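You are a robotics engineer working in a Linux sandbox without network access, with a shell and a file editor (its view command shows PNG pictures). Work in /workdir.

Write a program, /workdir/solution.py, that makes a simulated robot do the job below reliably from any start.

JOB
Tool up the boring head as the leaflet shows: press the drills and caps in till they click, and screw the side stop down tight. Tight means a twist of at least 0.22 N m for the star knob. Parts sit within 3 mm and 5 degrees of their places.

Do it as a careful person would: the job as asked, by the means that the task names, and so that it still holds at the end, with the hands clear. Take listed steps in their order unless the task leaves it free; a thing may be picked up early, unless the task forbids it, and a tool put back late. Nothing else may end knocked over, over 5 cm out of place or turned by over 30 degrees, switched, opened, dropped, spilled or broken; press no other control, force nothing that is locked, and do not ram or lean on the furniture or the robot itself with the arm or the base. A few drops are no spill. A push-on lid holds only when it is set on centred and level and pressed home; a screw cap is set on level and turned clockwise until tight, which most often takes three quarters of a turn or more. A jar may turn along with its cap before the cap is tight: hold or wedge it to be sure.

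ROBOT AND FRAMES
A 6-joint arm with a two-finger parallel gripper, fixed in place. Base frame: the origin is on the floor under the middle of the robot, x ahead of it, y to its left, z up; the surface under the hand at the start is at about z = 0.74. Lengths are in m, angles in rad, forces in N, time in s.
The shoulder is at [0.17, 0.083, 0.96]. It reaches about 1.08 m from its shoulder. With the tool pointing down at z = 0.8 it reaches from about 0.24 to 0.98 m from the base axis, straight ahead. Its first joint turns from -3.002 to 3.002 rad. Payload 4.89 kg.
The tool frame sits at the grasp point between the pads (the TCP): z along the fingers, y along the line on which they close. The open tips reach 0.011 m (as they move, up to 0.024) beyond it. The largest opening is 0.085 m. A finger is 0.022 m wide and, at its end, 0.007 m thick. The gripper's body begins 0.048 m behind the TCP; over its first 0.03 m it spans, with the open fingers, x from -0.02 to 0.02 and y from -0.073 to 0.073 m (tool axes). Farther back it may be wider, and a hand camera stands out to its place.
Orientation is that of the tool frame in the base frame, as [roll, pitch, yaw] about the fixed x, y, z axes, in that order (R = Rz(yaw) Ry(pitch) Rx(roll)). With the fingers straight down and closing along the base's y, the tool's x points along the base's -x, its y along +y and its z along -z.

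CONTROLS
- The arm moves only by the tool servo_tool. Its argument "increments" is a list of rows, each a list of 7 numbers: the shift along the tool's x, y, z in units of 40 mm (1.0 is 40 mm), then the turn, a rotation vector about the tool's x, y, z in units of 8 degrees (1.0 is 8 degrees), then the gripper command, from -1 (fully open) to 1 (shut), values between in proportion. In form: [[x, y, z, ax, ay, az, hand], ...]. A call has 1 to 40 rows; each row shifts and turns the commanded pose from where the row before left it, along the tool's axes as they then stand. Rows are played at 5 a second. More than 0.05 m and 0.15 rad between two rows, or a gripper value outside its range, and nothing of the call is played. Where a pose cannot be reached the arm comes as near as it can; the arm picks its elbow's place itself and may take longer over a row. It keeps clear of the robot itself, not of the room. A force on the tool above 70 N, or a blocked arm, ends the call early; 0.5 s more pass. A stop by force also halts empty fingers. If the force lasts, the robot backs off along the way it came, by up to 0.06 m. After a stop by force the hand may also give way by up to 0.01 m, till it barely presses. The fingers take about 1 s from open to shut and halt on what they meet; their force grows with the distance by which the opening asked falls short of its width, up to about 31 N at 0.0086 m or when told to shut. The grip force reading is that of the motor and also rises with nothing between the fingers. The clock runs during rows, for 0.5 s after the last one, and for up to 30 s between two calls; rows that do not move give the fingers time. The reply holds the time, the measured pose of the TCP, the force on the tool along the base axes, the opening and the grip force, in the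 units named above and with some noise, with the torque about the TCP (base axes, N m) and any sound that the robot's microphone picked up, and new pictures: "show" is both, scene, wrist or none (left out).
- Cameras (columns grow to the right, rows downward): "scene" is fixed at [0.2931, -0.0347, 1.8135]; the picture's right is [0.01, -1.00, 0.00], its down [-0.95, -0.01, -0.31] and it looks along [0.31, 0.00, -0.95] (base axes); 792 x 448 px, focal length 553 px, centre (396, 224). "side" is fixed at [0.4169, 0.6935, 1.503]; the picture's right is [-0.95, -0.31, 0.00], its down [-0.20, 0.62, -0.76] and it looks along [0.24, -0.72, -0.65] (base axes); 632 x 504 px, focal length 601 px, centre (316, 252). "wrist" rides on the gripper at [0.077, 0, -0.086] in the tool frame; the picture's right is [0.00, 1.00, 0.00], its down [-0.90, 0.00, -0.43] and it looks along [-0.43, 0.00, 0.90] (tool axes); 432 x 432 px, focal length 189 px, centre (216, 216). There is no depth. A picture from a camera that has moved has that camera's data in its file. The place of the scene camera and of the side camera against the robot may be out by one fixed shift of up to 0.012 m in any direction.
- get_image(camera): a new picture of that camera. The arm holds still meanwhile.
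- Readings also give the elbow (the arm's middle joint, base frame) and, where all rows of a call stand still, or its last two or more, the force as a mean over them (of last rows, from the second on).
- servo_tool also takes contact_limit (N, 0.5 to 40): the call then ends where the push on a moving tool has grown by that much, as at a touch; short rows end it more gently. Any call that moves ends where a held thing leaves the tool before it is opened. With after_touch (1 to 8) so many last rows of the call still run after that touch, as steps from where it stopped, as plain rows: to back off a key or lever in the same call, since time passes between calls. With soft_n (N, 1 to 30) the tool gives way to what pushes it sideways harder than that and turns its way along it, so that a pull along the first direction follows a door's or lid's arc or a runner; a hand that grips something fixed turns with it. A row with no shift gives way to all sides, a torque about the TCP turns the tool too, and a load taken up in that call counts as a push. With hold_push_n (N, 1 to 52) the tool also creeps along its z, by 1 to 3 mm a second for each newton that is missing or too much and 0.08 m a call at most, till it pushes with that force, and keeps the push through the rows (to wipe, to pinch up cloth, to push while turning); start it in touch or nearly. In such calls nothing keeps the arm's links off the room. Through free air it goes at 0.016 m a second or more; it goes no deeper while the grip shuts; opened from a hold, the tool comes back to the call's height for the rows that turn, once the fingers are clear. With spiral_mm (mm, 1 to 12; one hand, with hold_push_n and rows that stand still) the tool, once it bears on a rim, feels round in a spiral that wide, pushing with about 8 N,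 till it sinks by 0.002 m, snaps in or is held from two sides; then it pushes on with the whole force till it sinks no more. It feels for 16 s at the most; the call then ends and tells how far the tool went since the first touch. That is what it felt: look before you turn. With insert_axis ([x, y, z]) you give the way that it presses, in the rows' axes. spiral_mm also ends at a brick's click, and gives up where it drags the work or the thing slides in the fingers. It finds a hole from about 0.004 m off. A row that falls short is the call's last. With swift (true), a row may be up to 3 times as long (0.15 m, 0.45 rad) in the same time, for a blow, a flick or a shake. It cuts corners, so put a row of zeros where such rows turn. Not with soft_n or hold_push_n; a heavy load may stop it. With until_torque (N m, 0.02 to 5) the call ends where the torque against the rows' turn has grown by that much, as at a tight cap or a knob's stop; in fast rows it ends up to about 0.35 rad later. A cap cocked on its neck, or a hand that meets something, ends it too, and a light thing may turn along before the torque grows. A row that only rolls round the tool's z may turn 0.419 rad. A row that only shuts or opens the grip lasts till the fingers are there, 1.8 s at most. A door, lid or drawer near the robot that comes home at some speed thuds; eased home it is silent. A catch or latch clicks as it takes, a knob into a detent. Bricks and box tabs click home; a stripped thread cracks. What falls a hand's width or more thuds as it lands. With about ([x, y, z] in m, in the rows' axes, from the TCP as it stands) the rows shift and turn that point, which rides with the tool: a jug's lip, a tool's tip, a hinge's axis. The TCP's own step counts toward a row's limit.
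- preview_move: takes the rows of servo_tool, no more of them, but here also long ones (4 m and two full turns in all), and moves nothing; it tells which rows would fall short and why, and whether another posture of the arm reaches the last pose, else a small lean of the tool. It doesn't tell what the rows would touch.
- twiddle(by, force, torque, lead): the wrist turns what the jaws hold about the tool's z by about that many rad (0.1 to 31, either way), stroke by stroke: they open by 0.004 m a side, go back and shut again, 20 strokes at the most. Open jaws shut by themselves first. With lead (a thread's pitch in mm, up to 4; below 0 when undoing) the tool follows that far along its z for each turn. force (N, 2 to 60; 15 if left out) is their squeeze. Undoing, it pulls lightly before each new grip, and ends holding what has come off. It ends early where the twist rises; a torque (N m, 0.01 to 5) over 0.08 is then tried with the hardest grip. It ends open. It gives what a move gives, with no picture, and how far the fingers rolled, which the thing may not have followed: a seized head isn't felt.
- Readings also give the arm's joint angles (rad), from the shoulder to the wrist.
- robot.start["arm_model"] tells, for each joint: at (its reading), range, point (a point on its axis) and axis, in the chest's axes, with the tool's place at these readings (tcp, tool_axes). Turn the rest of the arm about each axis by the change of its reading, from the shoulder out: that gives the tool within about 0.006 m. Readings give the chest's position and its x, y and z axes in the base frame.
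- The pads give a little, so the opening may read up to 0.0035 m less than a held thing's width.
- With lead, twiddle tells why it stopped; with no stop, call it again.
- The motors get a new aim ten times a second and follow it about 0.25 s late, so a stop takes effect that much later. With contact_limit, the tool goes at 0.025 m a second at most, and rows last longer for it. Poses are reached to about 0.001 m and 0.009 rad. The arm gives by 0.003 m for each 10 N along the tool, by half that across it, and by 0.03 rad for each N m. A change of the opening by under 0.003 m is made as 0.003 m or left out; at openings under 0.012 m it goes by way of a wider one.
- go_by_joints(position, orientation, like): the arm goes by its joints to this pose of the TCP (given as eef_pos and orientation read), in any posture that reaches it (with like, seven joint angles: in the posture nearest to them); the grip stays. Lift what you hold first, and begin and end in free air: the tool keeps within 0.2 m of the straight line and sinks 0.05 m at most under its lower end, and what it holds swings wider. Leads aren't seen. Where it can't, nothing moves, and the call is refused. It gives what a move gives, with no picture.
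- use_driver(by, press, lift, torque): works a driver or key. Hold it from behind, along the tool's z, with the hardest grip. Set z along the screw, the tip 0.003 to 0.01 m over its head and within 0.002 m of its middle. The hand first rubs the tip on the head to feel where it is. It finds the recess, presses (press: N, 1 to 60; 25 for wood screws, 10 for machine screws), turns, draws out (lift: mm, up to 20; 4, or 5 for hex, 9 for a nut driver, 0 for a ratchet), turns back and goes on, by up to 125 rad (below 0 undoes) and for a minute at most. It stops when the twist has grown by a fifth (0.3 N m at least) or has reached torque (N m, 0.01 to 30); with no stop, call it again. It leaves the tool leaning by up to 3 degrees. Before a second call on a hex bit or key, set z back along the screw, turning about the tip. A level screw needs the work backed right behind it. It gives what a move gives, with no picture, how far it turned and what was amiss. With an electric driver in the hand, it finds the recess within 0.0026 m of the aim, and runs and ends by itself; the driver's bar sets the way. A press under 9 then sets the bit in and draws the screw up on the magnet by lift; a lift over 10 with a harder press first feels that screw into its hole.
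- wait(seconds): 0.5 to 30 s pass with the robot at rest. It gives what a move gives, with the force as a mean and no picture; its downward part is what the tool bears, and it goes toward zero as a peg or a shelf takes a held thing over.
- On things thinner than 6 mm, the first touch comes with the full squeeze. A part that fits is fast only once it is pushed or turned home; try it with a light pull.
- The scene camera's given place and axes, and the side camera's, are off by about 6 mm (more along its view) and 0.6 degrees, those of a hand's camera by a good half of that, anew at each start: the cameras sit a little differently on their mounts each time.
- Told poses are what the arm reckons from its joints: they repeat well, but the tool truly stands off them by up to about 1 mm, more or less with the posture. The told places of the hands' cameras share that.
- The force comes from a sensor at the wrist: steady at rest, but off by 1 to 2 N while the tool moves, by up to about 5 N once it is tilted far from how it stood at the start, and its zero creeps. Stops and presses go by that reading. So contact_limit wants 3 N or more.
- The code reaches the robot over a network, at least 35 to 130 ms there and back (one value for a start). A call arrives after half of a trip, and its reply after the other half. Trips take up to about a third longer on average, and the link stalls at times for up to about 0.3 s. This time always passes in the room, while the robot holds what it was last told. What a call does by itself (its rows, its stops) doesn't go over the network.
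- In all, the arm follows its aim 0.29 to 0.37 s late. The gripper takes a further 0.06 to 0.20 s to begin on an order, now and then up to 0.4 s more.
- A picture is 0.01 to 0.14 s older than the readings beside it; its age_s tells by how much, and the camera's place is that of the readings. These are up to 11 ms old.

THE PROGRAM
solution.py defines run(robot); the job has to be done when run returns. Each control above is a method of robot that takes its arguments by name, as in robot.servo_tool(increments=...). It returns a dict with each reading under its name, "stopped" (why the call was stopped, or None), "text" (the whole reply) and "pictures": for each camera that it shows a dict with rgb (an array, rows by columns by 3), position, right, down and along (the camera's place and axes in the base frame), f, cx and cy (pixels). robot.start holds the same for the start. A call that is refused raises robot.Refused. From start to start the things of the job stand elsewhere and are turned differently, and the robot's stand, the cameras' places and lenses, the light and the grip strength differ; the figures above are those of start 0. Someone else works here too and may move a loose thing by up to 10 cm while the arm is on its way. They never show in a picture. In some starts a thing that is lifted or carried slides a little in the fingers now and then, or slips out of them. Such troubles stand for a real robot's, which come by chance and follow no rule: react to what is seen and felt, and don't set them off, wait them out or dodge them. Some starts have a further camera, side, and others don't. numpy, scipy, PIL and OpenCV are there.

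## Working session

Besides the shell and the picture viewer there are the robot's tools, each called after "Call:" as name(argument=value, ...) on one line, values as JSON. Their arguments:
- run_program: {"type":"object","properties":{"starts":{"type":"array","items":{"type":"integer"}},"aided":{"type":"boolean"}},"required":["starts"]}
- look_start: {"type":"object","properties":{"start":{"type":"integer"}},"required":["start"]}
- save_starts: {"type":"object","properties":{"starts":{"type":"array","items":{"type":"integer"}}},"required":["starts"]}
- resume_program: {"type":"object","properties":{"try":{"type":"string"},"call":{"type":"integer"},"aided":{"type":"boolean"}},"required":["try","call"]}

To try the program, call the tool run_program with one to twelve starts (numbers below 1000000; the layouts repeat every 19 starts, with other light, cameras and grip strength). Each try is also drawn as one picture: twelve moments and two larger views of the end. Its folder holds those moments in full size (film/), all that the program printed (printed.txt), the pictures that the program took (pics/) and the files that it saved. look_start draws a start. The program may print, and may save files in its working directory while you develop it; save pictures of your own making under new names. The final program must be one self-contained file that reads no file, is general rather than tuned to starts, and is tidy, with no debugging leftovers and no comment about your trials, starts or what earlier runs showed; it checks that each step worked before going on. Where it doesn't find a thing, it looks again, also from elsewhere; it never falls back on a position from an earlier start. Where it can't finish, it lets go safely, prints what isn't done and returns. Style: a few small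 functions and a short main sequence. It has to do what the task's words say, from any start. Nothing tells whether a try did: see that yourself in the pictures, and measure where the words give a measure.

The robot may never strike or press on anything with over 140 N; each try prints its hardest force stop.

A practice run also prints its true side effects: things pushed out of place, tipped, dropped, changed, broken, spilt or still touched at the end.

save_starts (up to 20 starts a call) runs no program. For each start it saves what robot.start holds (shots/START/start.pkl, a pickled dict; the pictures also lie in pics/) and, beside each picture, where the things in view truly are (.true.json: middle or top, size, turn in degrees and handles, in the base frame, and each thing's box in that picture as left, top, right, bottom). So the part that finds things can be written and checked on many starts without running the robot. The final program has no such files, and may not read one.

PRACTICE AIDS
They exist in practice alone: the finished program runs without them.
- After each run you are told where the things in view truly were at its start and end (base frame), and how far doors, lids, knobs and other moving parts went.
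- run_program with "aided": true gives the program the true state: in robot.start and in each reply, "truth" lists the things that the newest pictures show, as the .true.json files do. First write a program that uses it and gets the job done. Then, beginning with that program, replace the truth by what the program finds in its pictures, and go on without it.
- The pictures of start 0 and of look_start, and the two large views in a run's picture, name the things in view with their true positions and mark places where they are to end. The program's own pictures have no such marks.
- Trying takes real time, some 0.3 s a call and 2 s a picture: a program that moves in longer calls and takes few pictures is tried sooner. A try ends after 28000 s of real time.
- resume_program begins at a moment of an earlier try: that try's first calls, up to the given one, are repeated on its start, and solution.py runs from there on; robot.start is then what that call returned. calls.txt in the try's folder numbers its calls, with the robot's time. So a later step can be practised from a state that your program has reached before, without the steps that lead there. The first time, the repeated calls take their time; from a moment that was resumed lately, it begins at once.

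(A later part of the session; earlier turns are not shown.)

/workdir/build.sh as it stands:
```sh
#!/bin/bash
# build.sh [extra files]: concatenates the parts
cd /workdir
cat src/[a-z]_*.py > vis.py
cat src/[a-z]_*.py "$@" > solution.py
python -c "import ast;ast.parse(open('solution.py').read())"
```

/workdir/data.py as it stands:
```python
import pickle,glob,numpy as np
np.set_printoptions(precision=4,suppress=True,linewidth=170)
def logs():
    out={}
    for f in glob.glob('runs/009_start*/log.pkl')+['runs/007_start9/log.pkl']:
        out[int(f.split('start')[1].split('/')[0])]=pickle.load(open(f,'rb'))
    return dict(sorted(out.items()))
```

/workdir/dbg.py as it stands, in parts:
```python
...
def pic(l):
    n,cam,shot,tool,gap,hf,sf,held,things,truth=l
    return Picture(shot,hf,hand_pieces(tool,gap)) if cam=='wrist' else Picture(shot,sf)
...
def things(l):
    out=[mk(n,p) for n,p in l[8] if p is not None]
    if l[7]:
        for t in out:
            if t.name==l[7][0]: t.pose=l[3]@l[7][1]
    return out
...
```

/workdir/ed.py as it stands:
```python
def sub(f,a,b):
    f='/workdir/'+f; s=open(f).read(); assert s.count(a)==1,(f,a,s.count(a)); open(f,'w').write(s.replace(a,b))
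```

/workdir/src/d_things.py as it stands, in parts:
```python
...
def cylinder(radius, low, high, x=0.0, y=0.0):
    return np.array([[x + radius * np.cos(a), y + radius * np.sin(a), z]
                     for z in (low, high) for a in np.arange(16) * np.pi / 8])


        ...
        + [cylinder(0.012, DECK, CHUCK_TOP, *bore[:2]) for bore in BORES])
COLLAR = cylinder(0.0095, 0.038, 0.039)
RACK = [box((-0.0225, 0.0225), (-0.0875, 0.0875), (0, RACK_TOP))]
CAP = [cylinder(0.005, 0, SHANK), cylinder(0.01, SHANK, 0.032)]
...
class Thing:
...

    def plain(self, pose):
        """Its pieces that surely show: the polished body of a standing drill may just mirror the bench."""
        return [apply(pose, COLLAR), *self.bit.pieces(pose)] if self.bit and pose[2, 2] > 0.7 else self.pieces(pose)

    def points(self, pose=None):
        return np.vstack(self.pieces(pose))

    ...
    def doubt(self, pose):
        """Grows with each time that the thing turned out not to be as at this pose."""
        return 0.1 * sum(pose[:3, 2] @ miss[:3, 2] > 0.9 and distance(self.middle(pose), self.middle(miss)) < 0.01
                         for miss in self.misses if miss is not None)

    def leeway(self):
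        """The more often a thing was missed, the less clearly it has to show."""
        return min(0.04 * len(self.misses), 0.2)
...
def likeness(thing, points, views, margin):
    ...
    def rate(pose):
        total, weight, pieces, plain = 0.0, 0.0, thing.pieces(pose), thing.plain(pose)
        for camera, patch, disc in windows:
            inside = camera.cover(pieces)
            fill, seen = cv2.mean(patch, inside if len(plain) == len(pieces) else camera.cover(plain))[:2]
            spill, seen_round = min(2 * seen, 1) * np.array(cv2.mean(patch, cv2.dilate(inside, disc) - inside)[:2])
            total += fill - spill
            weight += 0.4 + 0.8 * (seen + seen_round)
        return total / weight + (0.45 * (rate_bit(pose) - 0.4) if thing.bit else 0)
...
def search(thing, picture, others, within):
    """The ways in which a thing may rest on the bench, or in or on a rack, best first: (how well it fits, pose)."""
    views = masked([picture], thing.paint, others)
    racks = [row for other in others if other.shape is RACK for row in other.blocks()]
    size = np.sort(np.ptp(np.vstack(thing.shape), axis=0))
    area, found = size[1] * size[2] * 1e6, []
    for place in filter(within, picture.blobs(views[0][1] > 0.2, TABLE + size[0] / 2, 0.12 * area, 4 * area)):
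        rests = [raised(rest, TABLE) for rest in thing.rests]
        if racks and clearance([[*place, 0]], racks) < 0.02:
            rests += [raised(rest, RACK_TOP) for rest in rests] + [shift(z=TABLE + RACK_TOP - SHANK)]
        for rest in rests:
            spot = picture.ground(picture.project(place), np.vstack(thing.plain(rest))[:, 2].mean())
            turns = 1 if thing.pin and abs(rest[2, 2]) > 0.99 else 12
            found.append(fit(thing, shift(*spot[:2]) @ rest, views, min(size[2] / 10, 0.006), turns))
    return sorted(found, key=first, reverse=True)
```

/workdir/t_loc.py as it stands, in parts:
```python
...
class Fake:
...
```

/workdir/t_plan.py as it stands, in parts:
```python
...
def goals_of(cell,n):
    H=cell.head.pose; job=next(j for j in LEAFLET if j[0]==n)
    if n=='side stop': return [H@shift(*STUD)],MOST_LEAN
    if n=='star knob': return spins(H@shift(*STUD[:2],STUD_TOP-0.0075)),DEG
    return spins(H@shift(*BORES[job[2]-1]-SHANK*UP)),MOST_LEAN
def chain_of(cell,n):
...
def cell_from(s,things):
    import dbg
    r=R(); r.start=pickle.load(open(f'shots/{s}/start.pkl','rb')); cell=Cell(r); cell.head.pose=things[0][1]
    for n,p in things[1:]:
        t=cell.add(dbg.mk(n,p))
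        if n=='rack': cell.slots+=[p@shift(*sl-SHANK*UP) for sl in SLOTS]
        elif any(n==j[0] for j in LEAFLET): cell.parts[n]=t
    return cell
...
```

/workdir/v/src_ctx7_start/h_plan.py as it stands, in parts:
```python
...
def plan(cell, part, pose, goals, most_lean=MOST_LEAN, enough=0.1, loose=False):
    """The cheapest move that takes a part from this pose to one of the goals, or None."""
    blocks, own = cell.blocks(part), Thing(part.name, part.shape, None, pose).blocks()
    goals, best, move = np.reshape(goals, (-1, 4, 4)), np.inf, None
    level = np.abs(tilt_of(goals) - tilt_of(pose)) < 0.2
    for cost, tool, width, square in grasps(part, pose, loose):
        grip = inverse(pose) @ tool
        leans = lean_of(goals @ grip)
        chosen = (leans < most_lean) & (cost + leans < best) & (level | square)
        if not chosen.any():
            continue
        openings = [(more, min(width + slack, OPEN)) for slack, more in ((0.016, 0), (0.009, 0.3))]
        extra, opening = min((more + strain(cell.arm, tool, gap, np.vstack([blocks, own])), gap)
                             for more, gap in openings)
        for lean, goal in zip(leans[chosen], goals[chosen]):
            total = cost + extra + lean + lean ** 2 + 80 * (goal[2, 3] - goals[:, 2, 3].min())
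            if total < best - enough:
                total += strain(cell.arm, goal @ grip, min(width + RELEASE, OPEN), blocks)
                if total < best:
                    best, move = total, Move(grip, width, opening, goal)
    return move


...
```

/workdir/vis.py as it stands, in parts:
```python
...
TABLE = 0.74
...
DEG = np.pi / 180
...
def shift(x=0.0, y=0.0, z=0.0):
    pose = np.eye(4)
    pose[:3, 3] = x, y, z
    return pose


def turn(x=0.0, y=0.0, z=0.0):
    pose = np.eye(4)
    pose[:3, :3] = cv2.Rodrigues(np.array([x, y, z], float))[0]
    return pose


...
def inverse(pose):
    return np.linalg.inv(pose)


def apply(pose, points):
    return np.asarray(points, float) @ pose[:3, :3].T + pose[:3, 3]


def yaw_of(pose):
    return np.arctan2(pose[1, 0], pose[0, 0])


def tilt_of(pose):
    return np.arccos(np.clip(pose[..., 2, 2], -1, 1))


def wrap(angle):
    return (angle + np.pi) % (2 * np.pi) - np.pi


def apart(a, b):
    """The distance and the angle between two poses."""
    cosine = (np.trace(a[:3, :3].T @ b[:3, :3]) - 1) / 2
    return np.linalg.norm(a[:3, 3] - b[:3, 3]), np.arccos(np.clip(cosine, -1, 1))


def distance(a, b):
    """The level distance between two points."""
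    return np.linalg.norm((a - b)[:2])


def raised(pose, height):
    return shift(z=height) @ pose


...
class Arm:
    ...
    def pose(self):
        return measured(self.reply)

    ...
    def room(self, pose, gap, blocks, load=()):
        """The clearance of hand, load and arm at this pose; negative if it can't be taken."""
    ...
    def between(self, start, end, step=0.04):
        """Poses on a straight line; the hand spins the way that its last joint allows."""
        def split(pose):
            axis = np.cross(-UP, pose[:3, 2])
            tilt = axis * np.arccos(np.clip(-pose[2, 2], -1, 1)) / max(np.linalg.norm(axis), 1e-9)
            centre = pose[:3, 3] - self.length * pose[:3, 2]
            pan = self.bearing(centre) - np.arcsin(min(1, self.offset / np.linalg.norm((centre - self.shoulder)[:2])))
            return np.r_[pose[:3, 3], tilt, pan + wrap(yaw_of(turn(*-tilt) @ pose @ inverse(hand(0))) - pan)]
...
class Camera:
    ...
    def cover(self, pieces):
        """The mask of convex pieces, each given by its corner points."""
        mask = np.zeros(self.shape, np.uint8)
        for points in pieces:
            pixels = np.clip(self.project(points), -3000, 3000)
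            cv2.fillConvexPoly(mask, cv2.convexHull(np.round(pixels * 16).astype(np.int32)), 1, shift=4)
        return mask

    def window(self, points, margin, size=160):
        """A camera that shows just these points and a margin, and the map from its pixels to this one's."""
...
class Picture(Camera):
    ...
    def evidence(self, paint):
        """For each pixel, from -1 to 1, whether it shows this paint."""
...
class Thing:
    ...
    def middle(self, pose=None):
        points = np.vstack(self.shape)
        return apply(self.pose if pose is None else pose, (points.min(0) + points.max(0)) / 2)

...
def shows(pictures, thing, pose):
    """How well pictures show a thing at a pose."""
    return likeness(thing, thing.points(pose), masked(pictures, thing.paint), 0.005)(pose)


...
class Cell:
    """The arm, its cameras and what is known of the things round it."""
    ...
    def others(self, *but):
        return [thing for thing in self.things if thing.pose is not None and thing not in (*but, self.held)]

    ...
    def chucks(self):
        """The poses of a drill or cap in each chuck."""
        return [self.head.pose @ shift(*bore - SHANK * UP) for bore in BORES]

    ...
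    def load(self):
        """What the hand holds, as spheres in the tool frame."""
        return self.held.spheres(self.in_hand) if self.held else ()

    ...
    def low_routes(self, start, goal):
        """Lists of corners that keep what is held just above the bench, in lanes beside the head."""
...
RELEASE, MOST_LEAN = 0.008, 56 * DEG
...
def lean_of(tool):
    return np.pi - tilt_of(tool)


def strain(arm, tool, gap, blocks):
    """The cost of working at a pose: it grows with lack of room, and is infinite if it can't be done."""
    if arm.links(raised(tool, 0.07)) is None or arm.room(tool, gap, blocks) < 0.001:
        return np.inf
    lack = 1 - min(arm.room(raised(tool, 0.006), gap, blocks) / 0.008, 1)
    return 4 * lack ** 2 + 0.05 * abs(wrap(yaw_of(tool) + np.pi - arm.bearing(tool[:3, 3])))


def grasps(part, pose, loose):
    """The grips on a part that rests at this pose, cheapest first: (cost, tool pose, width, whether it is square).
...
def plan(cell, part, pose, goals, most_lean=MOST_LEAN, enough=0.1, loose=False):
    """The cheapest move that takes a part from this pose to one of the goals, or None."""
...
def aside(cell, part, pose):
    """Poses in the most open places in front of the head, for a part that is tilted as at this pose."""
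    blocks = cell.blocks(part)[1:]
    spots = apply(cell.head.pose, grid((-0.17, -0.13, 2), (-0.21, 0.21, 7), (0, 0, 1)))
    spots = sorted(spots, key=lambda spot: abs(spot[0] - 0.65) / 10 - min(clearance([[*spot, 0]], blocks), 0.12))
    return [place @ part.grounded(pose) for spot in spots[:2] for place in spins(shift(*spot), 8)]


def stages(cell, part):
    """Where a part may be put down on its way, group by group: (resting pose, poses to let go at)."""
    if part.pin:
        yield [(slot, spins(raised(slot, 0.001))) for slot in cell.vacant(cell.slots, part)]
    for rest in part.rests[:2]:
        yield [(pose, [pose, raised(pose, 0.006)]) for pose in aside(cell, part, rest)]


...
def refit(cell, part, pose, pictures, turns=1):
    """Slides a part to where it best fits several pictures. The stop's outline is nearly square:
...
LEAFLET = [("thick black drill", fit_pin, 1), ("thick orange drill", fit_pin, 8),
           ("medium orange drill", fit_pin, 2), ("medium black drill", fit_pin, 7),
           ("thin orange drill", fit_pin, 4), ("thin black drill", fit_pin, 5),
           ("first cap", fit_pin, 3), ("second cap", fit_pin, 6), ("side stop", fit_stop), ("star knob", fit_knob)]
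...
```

View /workdir/v/a.png

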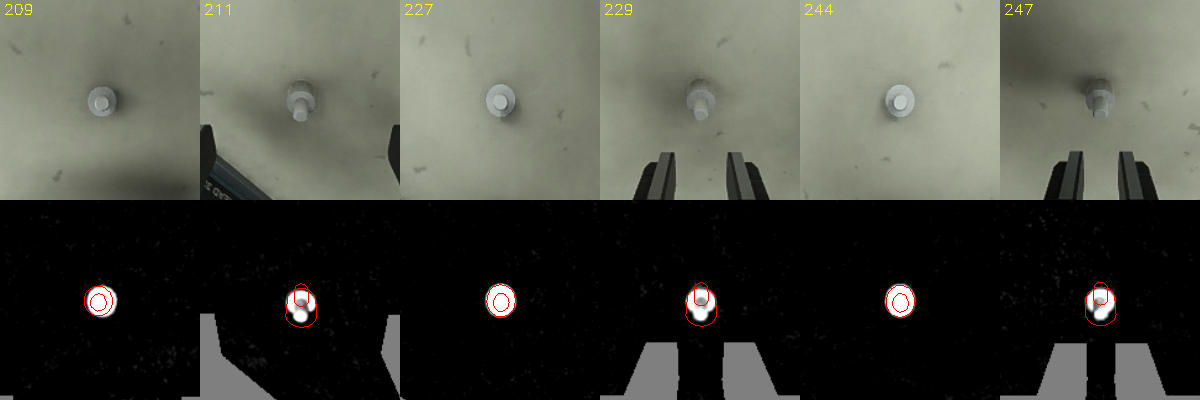

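```bash
cd /workdir; export OMP_NUM_THREADS=1; python - <<'E'
from ed import sub
sub('src/d_things.py','''        """Its pieces that surely show: the polished body of a standing drill may just mirror the bench."""
        return [apply(pose, COLLAR), *self.bit.pieces(pose)] if self.bit and pose[2, 2] > 0.7 else self.pieces(pose)
''','''        """What surely shows of it: the side of a standing drill or cap may be in shade, or mirror the bench."""
        pieces = self.pieces(pose)
        if not self.stands(pose):
            return pieces
        foot, top = np.split(pieces[1], 2)
        return [top, *pieces[2:]] if pose[2, 2] > 0 else [foot, pieces[0]]
''')
sub('src/d_things.py','''    def plain(self, pose):''','''    def stands(self, pose):
        return self.pin and abs(pose[2, 2]) > 0.7

    def plain(self, pose):''')
sub('src/d_things.py','COLLAR = cylinder(0.0095, 0.038, 0.039)\n','')
sub('src/d_things.py','inside if len(plain) == len(pieces) else camera.cover(plain))','camera.cover(plain) if thing.stands(pose) else inside)')
E
./build.sh dev.py; python t_loc.py 'cap' 017 022 023 024 2>&1 | tail -30; cat t_flip.py
```

```text
017_start0 [199, 201] second cap 90 old [0.76 0.4  0.  ] new [ 0.82  9.87 90.  ]
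017_start3 [155, 157] second cap 90 old [0.83 1.34 0.  ] new [ 0.84  9.65 90.  ]
017_start9 [240, 242] second cap 90 old [0.69 0.3  0.  ] new [ 0.74  9.27 90.  ]
017_start9 [263, 265] second cap 90 old [0.82 0.64 0.  ] new [ 0.83  8.64 90.  ]
022_start50 [548, 551] second cap 180 old [ 0.58  8.64 71.  ] new [  0.8    0.23 180.  ]
023_start131 [158, 160] first cap 90 old [0.78 0.72 0.  ] new [ 0.81 10.24 90.  ]
023_start131 [163, 165] first cap 90 old [0.79 0.78 0.  ] new [ 0.82 10.35 90.  ]
023_start131 [168, 170] first cap 90 old [ 0.71 11.07 45.  ] new [ 0.82  3.45 52.97]
023_start131 [178, 180] first cap 90 old [ 0.68  9.91 52.  ] new [ 0.82 10.11 90.  ]
023_start131 [183, 185] first cap 90 old [ 0.65  8.44 31.  ] new [ 0.81  3.54 53.94]
023_start131 [193, 195] first cap 90 old [ 0.68 10.55 90.  ] new [ 0.81 10.5  90.  ]
023_start131 [198, 200] first cap 90 old [0.79 0.99 0.  ] new [ 0.82 10.1  90.  ]
023_start131 [203, 205] first cap 90 old [ 0.69 11.52 59.  ] new [ 0.82 10.33 90.  ]
023_start131 [208, 210] first cap 90 old [ 0.68  7.76 90.  ] new [ 0.81 10.48 90.  ]
023_start131 [213, 215] first cap 90 old [ 0.64 10.07 54.  ] new [ 0.82 10.08 90.  ]
023_start131 [228, 230] first cap 90 old [0.8  0.81 0.  ] new [ 0.81  3.42 51.2 ]
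024_start135 [285, 287] second cap 90 old [0.83 3.85 0.  ] new [0.83 3.86 0.  ]
024_start137 [288, 290] first cap 78 old [ 0.79  2.76 12.  ] new [  0.8    9.36 102.  ]
177 bad 27 score [0.68 0.82 0.87] err [1.   2.18]
177 bad 18 score [0.81 0.84 0.89] err [1.   2.11]
cpu 1.8916789300024173
from t_plan import *
import dbg
rng=np.random.default_rng(int(sys.argv[2]) if len(sys.argv)>2 else 0)
if sys.argv[1]=='runs':
    for a in sys.argv[3:]:
        run,name=a.split(':'); L=dbg.load(run); l=L[max(L)]; cell=cell_from(int(run.split('start')[1])%19,l[8]); t0=time.time()
        print(run,chain_of(cell,name),round(time.time()-t0))
    sys.exit()
C=pickle.load(open('cells.pkl','rb')); name=sys.argv[1]
for k in range(int(sys.argv[3])):
    s=rng.choice(list(C)); cell=cell_from(s,C[s]); H=cell.head.pose
    for n,step,*w in LEAFLET:
        if n==name: break
        cell.parts[n].pose=H@shift(*BORES[w[0]-1]-SHANK*UP) if w else H@shift(*STUD)
    part=cell.parts[name]; blocks=cell.blocks(part)[1:]
    while True:
        r=rng.integers(len(part.rests)); 
        if part.pin and rng.random()<0.8: r=0
        x,y,yaw=rng.uniform(-0.13,0.13),rng.uniform(-0.45,0.4),rng.uniform(0,360)
        part.pose=H@flat(x,y,yaw*DEG,0)@part.rests[r]
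        P=part.points(); P=np.vstack([P,(P+P[::-1])/2]); c=clearance(np.column_stack([P,np.zeros(len(P))]),blocks)
        if 0<c<(0.008 if k%2 else 0.04): break
    t0=time.time(); o=chain_of(cell,name)
    print(s,f'rest{r} x{x*1e3:.0f} y{y*1e3:.0f} yaw{yaw:.0f} c{c*1e3:.0f}',re.sub(r' r\S+ z\d+','',o) if (re:=__import__('re')) else o,round(time.time()-t0),flush=True)
```

```bash
cd /workdir; export OMP_NUM_THREADS=1; python - <<'E'
from ed import sub
sub('src/d_things.py','''    def stands(self, pose):
        return self.pin and abs(pose[2, 2]) > 0.7

    def plain(self, pose):
        """What surely shows of it: the side of a standing drill or cap may be in shade, or mirror the bench."""
        pieces = self.pieces(pose)
        if not self.stands(pose):
            return pieces
        foot, top = np.split(pieces[1], 2)
        return [top, *pieces[2:]] if pose[2, 2] > 0 else [foot, pieces[0]]
''','''    def regions(self, pose, pieces):
        """The groups of pieces that its paint has to fill. A standing drill's polished side may mirror the bench;
        a standing cap's upper faces tell which way up it is."""
        if not self.pin or abs(pose[2, 2]) < 0.7:
            return [pieces]
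        foot, top = np.split(pieces[1], 2)
        upper = [top, *pieces[2:]] if pose[2, 2] > 0 else [foot, pieces[0]]
        return [upper] if self.bit else [pieces, upper]
''')
sub('src/d_things.py','''        total, weight, pieces, plain = 0.0, 0.0, thing.pieces(pose), thing.plain(pose)
''','''        total, weight, pieces = 0.0, 0.0, thing.pieces(pose)
''')
sub('src/d_things.py','''            fill, seen = cv2.mean(patch, camera.cover(plain) if thing.stands(pose) else inside)[:2]
''','''            fill, seen = min(cv2.mean(patch, inside if region is pieces else camera.cover(region))[:2]
                             for region in thing.regions(pose, pieces))
''')
sub('src/d_things.py','np.vstack(thing.plain(rest))[:, 2].mean())','np.vstack(thing.regions(rest, thing.pieces(rest))[0])[:, 2].mean())')
E
./build.sh dev.py; python t_loc.py 'cap' 017 022 023 024 2>&1 | tail -30
```

```text
022_start50 [548, 551] second cap 180 old [ 0.58  8.64 71.  ] new [  0.78   0.3  180.  ]
022_start50 [562, 564] second cap 180 old [  0.73   1.43 180.  ] new [  0.71   5.11 179.78]
022_start56 [396, 398] first cap 180 old [  0.8    2.37 180.  ] new [  0.83   3.59 176.14]
022_start56 [508, 510] second cap 180 old [0.81 0.94 0.  ] new [  0.82   3.89 179.92]
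024_start135 [285, 287] second cap 90 old [0.83 3.85 0.  ] new [0.83 3.86 0.  ]
024_start135 [314, 316] second cap 180 old [  0.81   0.22 180.  ] new [  0.81   5.53 162.64]
024_start135 [341, 343] second cap 180 old [  0.83   0.91 180.  ] new [  0.86   3.48 179.23]
024_start136 [149, 151] first cap 180 old [0.82 1.   0.  ] new [  0.82   3.87 179.48]
024_start136 [164, 166] first cap 180 old [  0.82   1.57 180.  ] new [  0.82   3.81 178.47]
024_start137 [209, 211] first cap 180 old [0.81 1.61 0.  ] new [  0.81   3.87 179.36]
024_start137 [222, 224] first cap 180 old [0.8 0.6 0. ] new [  0.8    3.63 178.57]
024_start137 [227, 229] first cap 180 old [  0.81   0.36 180.  ] new [  0.83   3.56 179.93]
024_start137 [239, 241] first cap 180 old [0.83 0.78 0.  ] new [  0.83   3.5  179.89]
024_start137 [244, 247] first cap 180 old [  0.81   0.45 180.  ] new [  0.81   3.49 179.57]
024_start137 [288, 290] first cap 78 old [ 0.79  2.76 12.  ] new [ 0.79  2.73 12.  ]
024_start137 [348, 350] second cap 180 old [  0.78   0.58 180.  ] new [  0.78   3.77 179.83]
177 bad 27 score [0.68 0.82 0.87] err [1.   2.18]
177 bad 16 score [0.78 0.82 0.87] err [0.99 2.01]
cpu 2.2045604994068038
```

```bash
cd /workdir; export OMP_NUM_THREADS=1; cat > t_cap2.py <<'E'
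from t_loc import *
def cases(runs):
    for run in runs:
        T=open(f'runs/{run}/dev.txt').read().split('\n'); L=None
        for i,l in enumerate(T):
            if l.startswith('> settle') and 'cap' in l and not any(x.startswith('> still') for x in T[i-2:i]):
                name=l[9:]; ns=[int(x.split()[0]) for x in T[max(i-6,0):i] if ' pic wrist' in x][-2:]
                if len(ns)<2: continue
                L=L or load(run); part=next((t for t in things(L[ns[0]]) if t.name==name),None)
                if part is None or not L[ns[1]][9]: continue
                tr=[t for t in L[ns[1]][9] if t['name'][-3:]=='cap']
                if not tr: continue
                t=min(tr,key=lambda t:np.linalg.norm(t['centre']-part.middle()))
                if distance(np.array(t['centre']),part.middle())>0.04 or t['centre'][2]>0.805: continue
                yield run,name,ns,t,[L[n] for n in ns]
if __name__=='__main__':
    runs=[d[5:] for r in sys.argv[1:] for d in sorted(glob.glob(f'runs/{r}*')) if os.path.exists(d+'/log.pkl')]
    C=[c for c in cases(runs) if c[3]['tilt']<10 or c[3]['tilt']>170]
    pickle.dump(C,open('v/capend.pkl','wb')); print([(c[0],c[3]['tilt'],round(c[3]['centre'][2],3)) for c in C])
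E
python t_cap2.py 017 018 019 021 022 023 024
cat > t_cap3.py <<'E'
from t_loc import *
C=pickle.load(open('v/capend.pkl','rb')); ims=[]
for run,name,ns,t,ls in C:
    c=Fake(ls[0],[]); P=[pic(l) for l in ls]; part=next(x for x in c.things if x.name==name); o=f"{run} {t['tilt']:3d}"; row=[]
    for rest in part.rests[1:]:
        p=shift(*t['centre']-part.middle(rest))@rest; s,q=refit(c,part,p,P)
        o+=f" | {s:.2f} ({shows(P[:1],part,q):.2f} {shows(P[1:],part,q):.2f}) d{np.linalg.norm(part.middle(q)-t['centre'])*1e3:.1f}"
        cam,aff=P[1].window(np.array([t['centre']]),0.025,110); w=lambda a: cv2.warpAffine(a,aff,(110,110),flags=cv2.INTER_LINEAR|cv2.WARP_INVERSE_MAP)
        g=cv2.cvtColor(((w(P[1].evidence('white'))+1)*127).astype(np.uint8),cv2.COLOR_GRAY2BGR)
        for pc in part.pieces(q): cv2.drawContours(g,cv2.findContours(cam.cover([pc]),cv2.RETR_LIST,cv2.CHAIN_APPROX_NONE)[0],-1,(0,0,255),1)
        row.append(g)
    ims.append(np.vstack([w(ls[1][2]['rgb'][:,:,::-1].copy())]+row)); print(o)
while len(ims)%12: ims.append(ims[0]*0)
cv2.imwrite('v/a.png',np.vstack([np.hstack(ims[i:i+12]) for i in range(0,len(ims),12)]))
E
python t_cap3.py
```

```text
[('019_start31', 180, 0.756), ('019_start31', 180, 0.756), ('019_start31', 180, 0.756), ('019_start31', 180, 0.756), ('019_start31', 180, 0.756), ('019_start31', 180, 0.756), ('019_start31', 180, 0.756), ('019_start31', 180, 0.756), ('019_start31', 180, 0.756), ('019_start31', 180, 0.756), ('019_start31', 180, 0.756), ('019_start31', 180, 0.756), ('019_start31', 180, 0.756), ('019_start31', 180, 0.756), ('019_start31', 180, 0.756), ('019_start31', 180, 0.756), ('019_start31', 180, 0.756), ('021_start40', 0, 0.756), ('021_start40', 0, 0.756), ('021_start41', 180, 0.756), ('021_start44', 180, 0.756), ('021_start45',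 180, 0.756), ('022_start50', 180, 0.756), ('022_start50', 180, 0.756), ('022_start50', 180, 0.756), ('022_start50', 180, 0.756), ('022_start50', 180, 0.756), ('022_start50', 180, 0.756), ('022_start53', 180, 0.756), ('022_start56', 180, 0.756), ('022_start56', 180, 0.756), ('022_start56', 180, 0.756), ('022_start56', 180, 0.756), ('022_start56', 180, 0.756), ('022_start57', 180, 0.756), ('022_start57', 180, 0.756), ('022_start57', 180, 0.756), ('023_start132', 0, 0.756), ('024_start135', 180, 0.756), ('024_start135', 180, 0.756), ('024_start136', 180, 0.756), ('024_start136', 180, 0.756), ('024_start136', 180, 0.756), ('024_start136', 180, 0.756), ('024_start137', 180, 0.756), ('024_start137', 180, 0.756), ('024_start137', 180, 0.756), ('024_start137', 180, 0.756), ('024_start137', 180, 0.756), ('024_start137', 180, 0.756), ('024_start137', 180, 0.756)]
019_start31 180 | 0.74 (0.90 0.58) d1.8 | 0.83 (0.93 0.72) d1.3
019_start31 180 | 0.71 (0.90 0.51) d2.0 | 0.78 (0.93 0.63) d1.1
019_start31 180 | 0.69 (0.90 0.47) d1.1 | 0.81 (0.94 0.67) d0.8
019_start31 180 | 0.69 (0.91 0.47) d0.9 | 0.80 (0.94 0.66) d1.1
019_start31 180 | 0.69 (0.90 0.48) d1.1 | 0.81 (0.93 0.69) d1.3
019_start31 180 | 0.70 (0.91 0.50) d1.8 | 0.81 (0.94 0.67) d0.5
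019_start31 180 | 0.69 (0.90 0.48) d2.0 | 0.80 (0.94 0.64) d1.0
019_start31 180 | 0.68 (0.92 0.42) d1.3 | 0.79 (0.95 0.63) d1.3
019_start31 180 | 0.73 (0.90 0.56) d1.7 | 0.81 (0.92 0.70) d1.3
019_start31 180 | 0.71 (0.92 0.51) d1.8 | 0.81 (0.92 0.69) d1.1
019_start31 180 | 0.71 (0.91 0.50) d1.3 | 0.81 (0.93 0.67) d0.6
019_start31 180 | 0.71 (0.91 0.51) d1.8 | 0.82 (0.93 0.71) d0.8
019_start31 180 | 0.69 (0.90 0.46) d1.8 | 0.80 (0.94 0.66) d0.9
019_start31 180 | 0.72 (0.92 0.52) d1.5 | 0.80 (0.92 0.68) d0.4
019_start31 180 | 0.67 (0.90 0.43) d1.3 | 0.79 (0.94 0.63) d1.1
019_start31 180 | 0.72 (0.92 0.51) d1.3 | 0.81 (0.94 0.68) d0.7
019_start31 180 | 0.70 (0.90 0.49) d1.3 | 0.80 (0.93 0.66) d1.4
021_start40   0 | 0.90 (0.94 0.92) d1.5 | 0.67 (0.90 0.29) d0.6
021_start40   0 | 0.88 (0.94 0.90) d1.7 | 0.65 (0.91 0.26) d0.8
021_start41 180 | 0.76 (0.91 0.60) d1.8 | 0.81 (0.91 0.69) d0.6
021_start44 180 | 0.75 (0.91 0.59) d1.1 | 0.77 (0.88 0.64) d2.0
021_start45 180 | 0.68 (0.93 0.47) d0.5 | 0.78 (0.92 0.64) d0.0
022_start50 180 | 0.67 (0.79 0.55) d2.1 | 0.81 (0.91 0.72) d1.5
022_start50 180 | 0.69 (0.88 0.49) d1.1 | 0.84 (0.89 0.79) d1.3
022_start50 180 | 0.77 (0.95 0.52) d0.9 | 0.78 (0.89 0.64) d1.4
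022_start50 180 | 0.75 (0.94 0.51) d0.2 | 0.59 (0.86 0.29) d1.3
022_start50 180 | 0.63 (0.93 0.28) d1.0 | 0.67 (0.86 0.46) d0.6
022_start50 180 | 0.64 (0.93 0.36) d1.5 | 0.64 (0.84 0.43) d0.2
022_start53 180 | 0.69 (0.93 0.44) d2.2 | 0.77 (0.90 0.64) d0.5
022_start56 180 | 0.77 (0.92 0.62) d2.8 | 0.78 (0.84 0.71) d0.8
022_start56 180 | 0.77 (0.93 0.60) d1.8 | 0.83 (0.81 0.83) d0.5
022_start56 180 | 0.74 (0.94 0.50) d1.7 | 0.78 (0.84 0.70) d1.1
022_start56 180 | 0.71 (0.92 0.56) d2.3 | 0.80 (0.89 0.74) d1.3
022_start56 180 | 0.73 (0.93 0.49) d2.3 | 0.79 (0.85 0.72) d0.6
022_start57 180 | 0.72 (0.94 0.47) d1.8 | 0.87 (0.88 0.85) d0.6
022_start57 180 | 0.70 (0.90 0.48) d0.4 | 0.81 (0.90 0.71) d0.5
022_start57 180 | 0.72 (0.91 0.51) d1.8 | 0.87 (0.85 0.88) d0.6
023_start132   0 | 0.84 (0.93 0.75) d1.3 | 0.60 (0.91 0.27) d2.5
024_start135 180 | 0.77 (0.95 0.60) d0.0 | 0.77 (0.88 0.65) d2.0
024_start135 180 | 0.79 (0.92 0.65) d1.3 | 0.79 (0.84 0.71) d1.3
024_start136 180 | 0.73 (0.94 0.51) d1.8 | 0.78 (0.90 0.66) d1.0
024_start136 180 | 0.75 (0.94 0.54) d1.9 | 0.78 (0.87 0.68) d1.0
024_start136 180 | 0.74 (0.93 0.54) d1.1 | 0.81 (0.88 0.71) d1.8
024_start136 180 | 0.75 (0.94 0.55) d1.4 | 0.80 (0.89 0.70) d1.4
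024_start137 180 | 0.74 (0.95 0.52) d0.6 | 0.76 (0.90 0.62) d1.5
024_start137 180 | 0.74 (0.92 0.55) d1.1 | 0.76 (0.89 0.61) d0.8
024_start137 180 | 0.75 (0.94 0.56) d0.7 | 0.79 (0.90 0.66) d0.6
024_start137 180 | 0.75 (0.93 0.58) d0.7 | 0.79 (0.91 0.66) d0.7
024_start137 180 | 0.73 (0.92 0.54) d1.0 | 0.77 (0.91 0.61) d0.5
024_start137 180 | 0.71 (0.96 0.44) d0.6 | 0.70 (0.85 0.53) d1.1
024_start137 180 | 0.69 (0.93 0.43) d0.0 | 0.74 (0.91 0.55) d1.1
```

View /workdir/v/a.png

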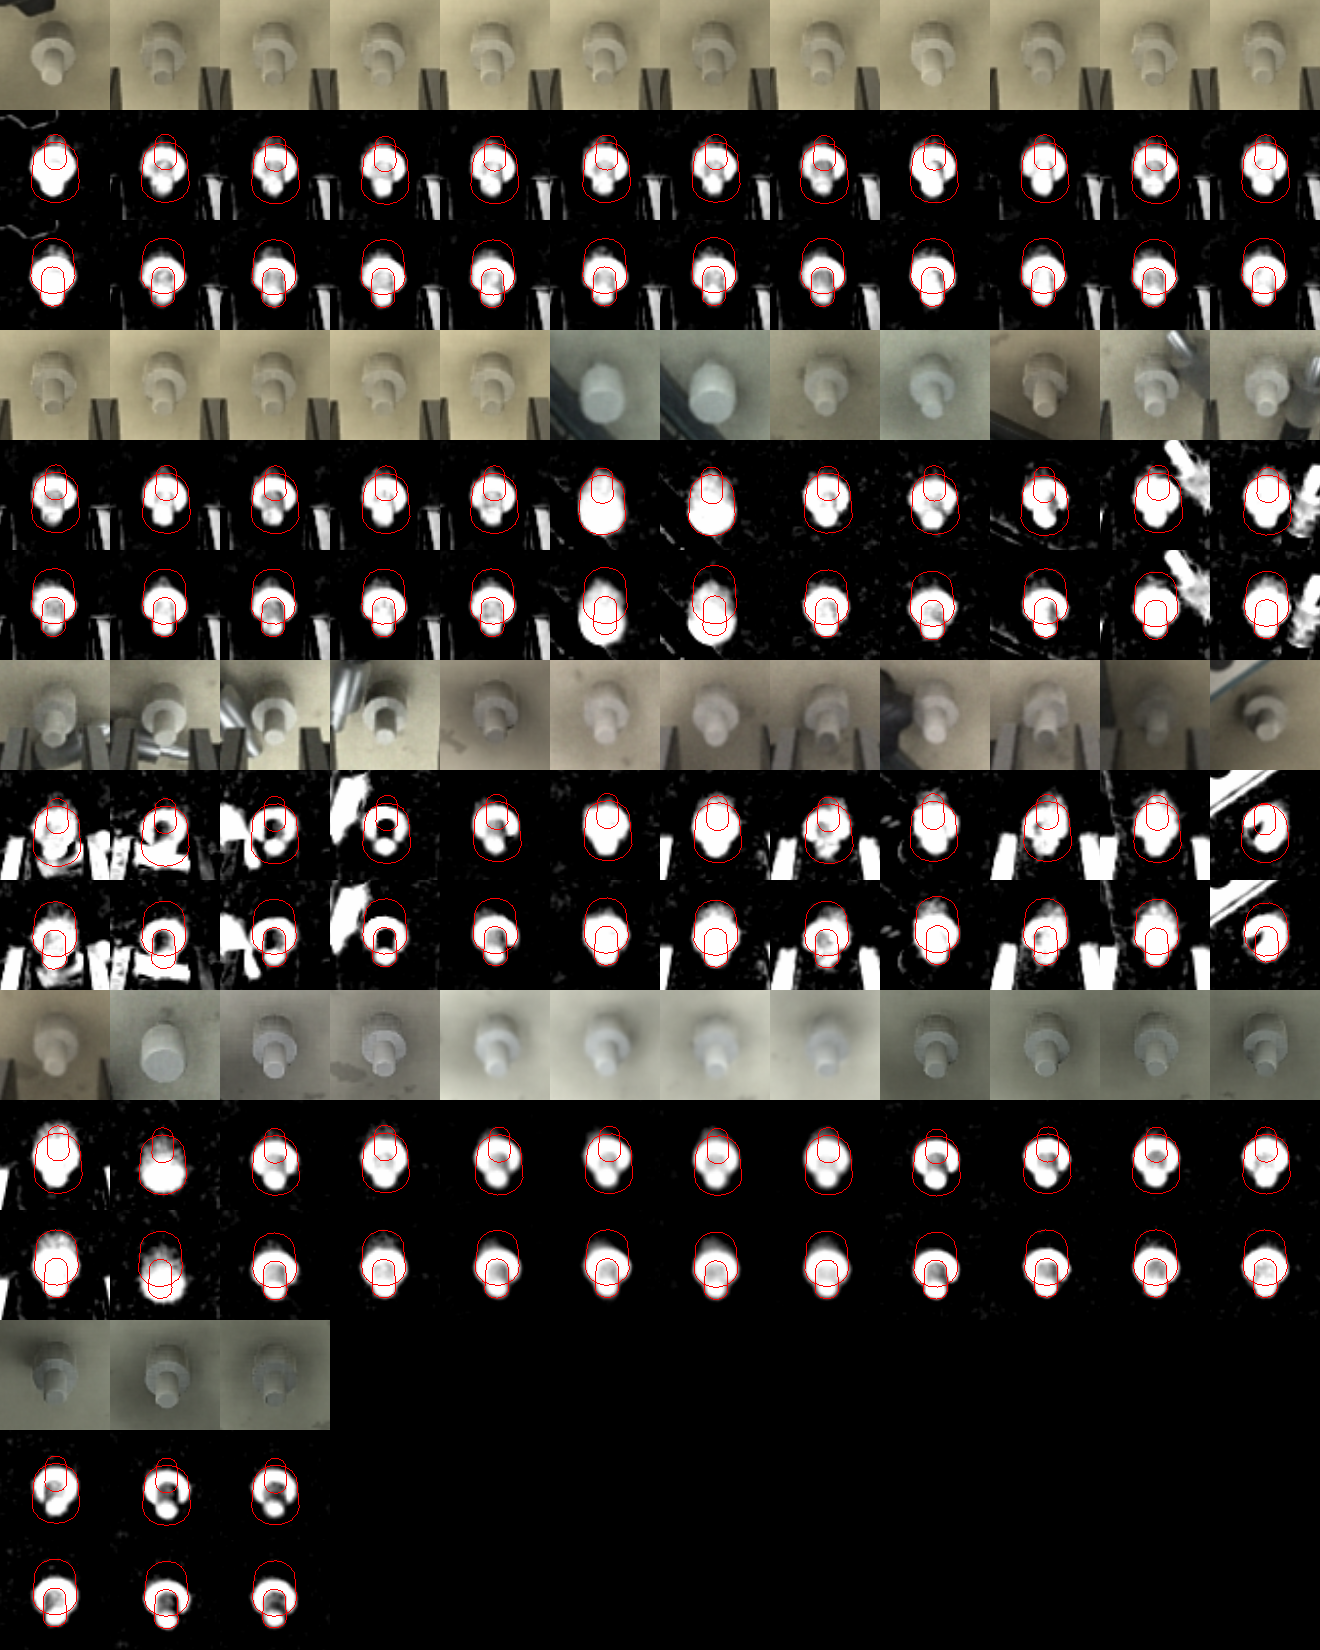

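```bash
cd /workdir; export OMP_NUM_THREADS=1; python - <<'E'
from ed import sub
s=open('src/d_things.py').read()
a=s.index('    def regions('); b=s.index('    def points(')
s=s[:a]+'''    def plain(self, pose):
        """Its pieces that surely show: the polished body of a standing drill may just mirror the bench."""
        return [apply(pose, COLLAR), *self.bit.pieces(pose)] if self.bit and pose[2, 2] > 0.7 else self.pieces(pose)

'''+s[b:]
open('src/d_things.py','w').write(s)
sub('src/d_things.py','RACK = [box','COLLAR = cylinder(0.0095, 0.038, 0.039)\nRACK = [box')
sub('src/d_things.py','''        total, weight, pieces = 0.0, 0.0, thing.pieces(pose)
''','''        total, weight, pieces, plain = 0.0, 0.0, thing.pieces(pose), thing.plain(pose)
''')
sub('src/d_things.py','''            fill, seen = min(cv2.mean(patch, inside if region is pieces else camera.cover(region))[:2]
                             for region in thing.regions(pose, pieces))
''','''            fill, seen = cv2.mean(patch, inside if len(plain) == len(pieces) else camera.cover(plain))[:2]
''')
sub('src/d_things.py','np.vstack(thing.regions(rest, thing.pieces(rest))[0])[:, 2].mean())','np.vstack(thing.plain(rest))[:, 2].mean())')
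sub('src/d_things.py','''        """Grows with each time that the thing turned out not to be as at this pose."""
        return 0.1 * sum(pose[:3, 2] @ miss[:3, 2] > 0.9 and distance(self.middle(pose), self.middle(miss)) < 0.01
                         for miss in self.misses if miss is not None)
''','''        """Grows with each time that the thing turned out not to be as at this pose.
        A cap seldom balances on its shank, and it looks much the same upside down."""
        balanced = self.shape is CAP and pose[2, 2] > 0.9 and pose[2, 3] < TABLE + 0.006
        alike = [miss for miss in self.misses if miss is not None and pose[:3, 2] @ miss[:3, 2] > 0.9]
        return 0.1 * (balanced + sum(distance(self.middle(pose), self.middle(miss)) < 0.01 for miss in alike))
''')
E
./build.sh dev.py; python t_cap3.py | awk '{printf "%s:%.2f ", $2, $4-$9} END {print ""}';  python t_loc.py 'cap' 019 021 022 023 024 2>&1 | tail -30
```

```text
180:-0.03 180:-0.02 180:-0.05 180:-0.04 180:-0.05 180:-0.05 180:-0.05 180:-0.04 180:-0.03 180:-0.03 180:-0.05 180:-0.04 180:-0.05 180:-0.03 180:-0.05 180:-0.04 180:-0.04 0:0.23 0:0.23 180:-0.01 180:0.01 180:-0.02 180:-0.09 180:-0.07 180:0.01 180:0.16 180:0.02 180:0.06 180:-0.01 180:0.02 180:0.00 180:0.02 180:-0.01 180:0.00 180:-0.06 180:-0.05 180:-0.07 0:0.24 180:0.04 180:0.04 180:0.00 180:0.01 180:-0.01 180:0.01 180:0.02 180:0.02 180:0.02 180:0.01 180:0.01 180:0.05 180:0.01 
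019_start21 [364, 366] second cap 98 old [ 0.63 55.79  8.  ] new [0.61 2.59 8.  ]
019_start21 [374, 376] second cap 98 old [0.65 2.79 8.  ] new [0.68 1.77 8.  ]
022_start50 [548, 551] second cap 180 old [ 0.58  8.64 71.  ] new [  0.78   0.3  180.  ]
024_start135 [285, 287] second cap 90 old [0.83 3.85 0.  ] new [0.83 3.86 0.  ]
024_start137 [288, 290] first cap 78 old [ 0.79  2.76 12.  ] new [ 0.79  2.73 12.  ]
235 bad 31 score [0.68 0.81 0.87] err [1.03 2.34]
235 bad 5 score [0.78 0.81 0.87] err [0.98 1.87]
cpu 1.9680517703928846
```

```bash
cd /workdir; export OMP_NUM_THREADS=1; cat > t_ud.py <<'E'
from t_plan import *
import dbg
run,name,n=sys.argv[1],sys.argv[2],int(sys.argv[3]); L=dbg.load(run); l=L[n]; cell=cell_from(int(run.split('start')[1])%19,l[8]); part=cell.parts[name]
H=cell.head.pose; part.pose=shift(*part.middle()[:2],TABLE)@part.rests[2]
print([(t.name,np.round(apply(inverse(H),t.middle())[:2]*1e3).tolist()) for t in cell.parts.values() if t.pose is not None and t.middle()[2]<0.78])
goals,ml=goals_of(cell,name)
for g in stages(cell,part):
    ok=[bool(plan(cell,part,rest,goals,ml,99)) for rest,poses in g]; print(np.array(ok,int),[np.round(part.middle(r)[:2],2).tolist() for r,_ in g][::8])
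    staged=[p for (rest,poses),o in zip(g,ok) if o for p in poses]
    if staged: goals,ml=staged,MOST_LEAN; print(' direct',bool(plan(cell,part,part.pose,goals)))
print(chain_of(cell,name))
E
python t_ud.py 024_start137 "first cap" 224
```

```text
[('side stop', [97.0, -33.0]), ('star knob', [118.0, -236.0]), ('first cap', [-171.0, -70.0]), ('second cap', [-98.0, -206.0])]
[1 1 1 1 1 1 1 1] [[0.8, -0.25]]
 direct False
[1 1 1 1 1 1 1 1 1 1 1 1 1 1 1 1] [[0.61, -0.04], [0.61, 0.03]]
 direct False
[1 1 1 1 1 1 1 1 1 1 1 1 1 1 1 1] [[0.61, -0.04], [0.61, 0.03]]
 direct False
FAIL
```

```bash
cd /workdir; export OMP_NUM_THREADS=1; cat >> t_ud.py <<'E'
blocks=cell.blocks(part); own=Thing('x',part.shape,None,part.pose).blocks()
G=np.array([p for q in aside(cell,part,part.rests[0]) for p in (q,raised(q,0.006))]); import collections; cnt=collections.Counter()
for cost,tool,width,square in grasps(part,part.pose,False):
    grip=inverse(part.pose)@tool; leans=lean_of(G@grip)
    if leans.min()>MOST_LEAN: continue
    a=strain(cell.arm,tool,width+0.009,np.vstack([blocks,own]))<9
    rb=max(cell.arm.room(g@grip,width+RELEASE,blocks) for g in G[leans<MOST_LEAN])
    cnt[(round(lean_of(tool)/DEG),round(leans.min()/DEG),a,round(rb*1e3,1))]+=1
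print(sorted(cnt.items()))
print(Rotation.from_matrix(part.pose[:3,:3]).as_rotvec(), part.pose)
E
python t_ud.py 024_start137 "first cap" 224 | tail -7
```

```text
 direct False
FAIL
[((35, 55, False, np.float32(-0.2)), 1), ((35, 55, False, np.float32(3.3)), 1), ((35, 55, False, np.float32(6.8)), 1), ((35, 55, np.True_, np.float32(-7.6)), 1), ((35, 55, np.True_, np.float32(-4.1)), 1), ((35, 55, np.True_, np.float32(-0.6)), 1), ((45, 45, False, np.float32(-0.3)), 2), ((45, 45, False, np.float32(3.2)), 2), ((45, 45, False, np.float32(6.7)), 2), ((45, 47, False, np.float32(-5.1)), 4), ((45, 47, False, np.float32(-1.7)), 4), ((45, 47, False, np.float32(1.7)), 4), ((45, 52, False, np.float32(-8.4)), 2), ((45, 52, False, np.float32(-5.3)), 2), ((45, 52, False, np.float32(-2.3)), 2), ((45, 52, np.True_, np.float32(-8.4)), 2), ((45, 52, np.True_, np.float32(-5.3)), 2), ((45, 52, np.True_, np.float32(-2.3)), 2), ((53, 37, False, np.float32(0.0)), 2), ((53, 37, False, np.float32(3.5)), 2), ((53, 37, False, np.float32(7.0)), 2), ((53, 40, False, np.float32(-4.8)), 4), ((53, 40, False, np.float32(-1.4)), 4), ((53, 40, False, np.float32(1.9)), 4), ((53, 46, False, np.float32(-8.1)), 4), ((53, 46, False, np.float32(-5.1)), 3), ((53, 46, False, np.float32(-2.1)), 4), ((53, 46, np.True_, np.float32(-5.1)), 1), ((53, 56, False, np.float32(-9.7)), 3), ((53, 56, False, np.float32(-7.2)), 3), ((53, 56, False, np.float32(-4.7)), 3), ((53, 56, np.True_, np.float32(-9.7)), 1), ((53, 56, np.True_, np.float32(-7.2)), 1), ((53, 56, np.True_, np.float32(-4.7)), 1)]
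[0.     3.1416 0.    ] [[-1.      0.      0.      0.605 ]
 [ 0.      1.      0.     -0.0425]
 [-0.      0.     -1.      0.772 ]
 [ 0.      0.      0.      1.    ]]
```

```bash
cd /workdir; export OMP_NUM_THREADS=1; python - <<'E'
from ed import sub
sub('src/h_plan.py','''    level = np.abs(tilt_of(goals) - tilt_of(pose)) < 0.2
    for cost, tool, width, square in grasps(part, pose, loose):
        grip = inverse(pose) @ tool
        leans = lean_of(goals @ grip)
''','''    level = np.abs(tilt_of(goals) - tilt_of(pose)) < 0.2
    any_side_up = part.pin and abs(pose[2, 2]) > 0.96 and abs(goals[0, 2, 2]) < 0.2
    for cost, tool, width, square in grasps(part, pose, loose):
        grip = inverse(pose) @ tool
        ends = goals @ turn(z=-np.arctan2(grip[1, 2], grip[0, 2])) if any_side_up else goals
        leans = lean_of(ends @ grip)
''')
sub('src/h_plan.py','for lean, goal in zip(leans[chosen], goals[chosen]):','for lean, goal in zip(leans[chosen], ends[chosen]):')
E
./build.sh dev.py; time python t_ud.py 024_start137 "first cap" 224 | head -9 | cut -c1-200
```

```text
[('side stop', [97.0, -33.0]), ('star knob', [118.0, -236.0]), ('first cap', [-171.0, -70.0]), ('second cap', [-98.0, -206.0])]
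[1 1 1 1 1 1 1 1] [[0.8, -0.25]]
 direct False
[1 1 1 1 1 1 1 1 1 1 1 1 1 1 1 1] [[0.61, -0.04], [0.61, 0.03]]
 direct True
[1 1 1 1 1 1 1 1 1 1 1 1 1 1 1 1] [[0.61, -0.04], [0.61, 0.03]]
 direct False
[45,-45 w20 r10,9 z58][45,-45 w20 r18,8 z78][0,0 w20 r10,10 z149]
[((35, 55, False, np.float32(-0.6)), 1), ((35, 55, False, np.float32(-0.2)), 1), ((35, 55, False, np.float32(3.3)), 1), ((35, 55, False, np.float32(6.8)), 1), ((35, 55, np.True_, np.float32(-7.6)), 1)
real	0m43.785s
user	0m36.036s
sys	0m7.688s
```

```bash
cd /workdir; export OMP_NUM_THREADS=1; cat > t_high.py <<'E'
from t_plan import *
import collections
C=pickle.load(open('cells.pkl','rb'))
_way=Cell.way
def way(self,goal,tries=None):
    w=_way(self,goal,tries)
    if self.held and w and max(q[2,3] for q in w)>0.74+0.16:
        arm=self.arm; H=inverse(self.head.pose); f=lambda p:(np.round(apply(H,p[:3,3])*1e3).astype(int).tolist(),round(lean_of(p)/DEG),round(np.arctan2(p[1,2],p[0,2])/DEG),round(wrap(yaw_of(p)+np.pi)/DEG))
        print('  HIGH',self.held.name,f(arm.aim),'->',f(goal),'z',round(max(q[2,3] for q in w)*1e3-740))
        cnt=collections.Counter(); ends=[(e,arm.room(e,self.width,self.blocks(),self.load())) for e in (arm.aim,goal)]
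        for corners in self.low_routes(arm.aim,goal):
            for i,(a,b) in enumerate(zip(corners,corners[1:])):
                bad=None
                for p in arm.between(a,b,0.015):
                    m=min([0.015]+[r-0.002 for e,r in ends if apart(p,e)[0]<0.06]); r=arm.room(p,self.width,self.blocks(),self.load())
                    if r<=m:
                        bad='reach' if r==-1 else min([(arm.room(p,self.width,t.blocks(),self.load()),t.name) for t in self.others()]+[(arm.room(p,self.width,self.blocks()[:1],self.load()),'bench')])[1]; break
                if bad: cnt[(i,bad)]+=1; break
        print('    ',dict(cnt))
    return w
Cell.way=way
for s in map(int,sys.argv[1:]):
    cell=cell_from(s,C[s]); print(s)
    for n,step,*w in LEAFLET:
        if 'drill' in n: cell.parts[n].pose=cell.chucks()[w[0]-1]
        else: chain_of(cell,n)
E
(python t_high.py 0 1 3 8 > v/h1.txt &  python t_high.py 6 9 15 16 17 > v/h2.txt; wait); cat v/h1.txt v/h2.txt
```

```text
0
  HIGH second cap ([-127, -68, 58], 45, 53, 53) -> ([38, 211, 78], 45, 135, -45) z 198
     {(4, 'thick black drill'): 3, (6, 'thick black drill'): 8, (4, 'side stop'): 1}
1
  HIGH second cap ([103, -36, 57], 12, 78, 78) -> ([-170, -213, 58], 12, 90, 90) z 198
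     {(4, 'reach'): 4, (0, 'thin black drill'): 12, (2, 'reach'): 16}
3
  HIGH first cap ([22, 225, 81], 12, -15, -15) -> ([-1, 45, 135], 12, 75, 75) z 221
     {(6, 'thin orange drill'): 10, (4, 'side stop'): 1, (0, 'side stop'): 1}
  HIGH second cap ([22, 225, 81], 12, -15, -15) -> ([-1, -51, 135], 12, 75, 75) z 221
     {(6, 'medium black drill'): 11, (0, 'side stop'): 1}
8
  HIGH second cap ([-98, 29, 56], 45, -9, -9) -> ([38, 211, 78], 45, 135, -45) z 233
     {(4, 'bench'): 3, (4, 'side stop'): 3, (6, 'thick black drill'): 6}
6
  HIGH first cap ([127, 69, 56], 0, 69, 69) -> ([-163, -210, 57], 0, 0, 0) z 197
     {(4, 'leaflet'): 4, (0, 'medium orange drill'): 12, (2, 'leaflet'): 8, (2, 'set-up card'): 4, (2, 'reach'): 4}
9
  HIGH first cap ([22, 225, 81], 12, -15, -15) -> ([-1, 45, 135], 12, 75, 75) z 222
     {(6, 'thin orange drill'): 12}
15
  HIGH first cap ([-115, -133, 56], 45, 38, 38) -> ([38, 211, 78], 45, 180, 0) z 233
     {(4, 'star knob'): 2, (4, 'bench'): 2, (6, 'thick black drill'): 7, (4, 'thick black drill'): 1}
16
  HIGH second cap ([97, 11, 58], 12, 56, 56) -> ([-165, 70, 59], 12, 0, 0) z 199
     {(4, 'thin black drill'): 3, (0, 'medium black drill'): 12, (2, 'set-up card'): 8, (2, 'thick orange drill'): 2, (2, 'reach'): 6, (4, 'set-up card'): 1}
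17
```

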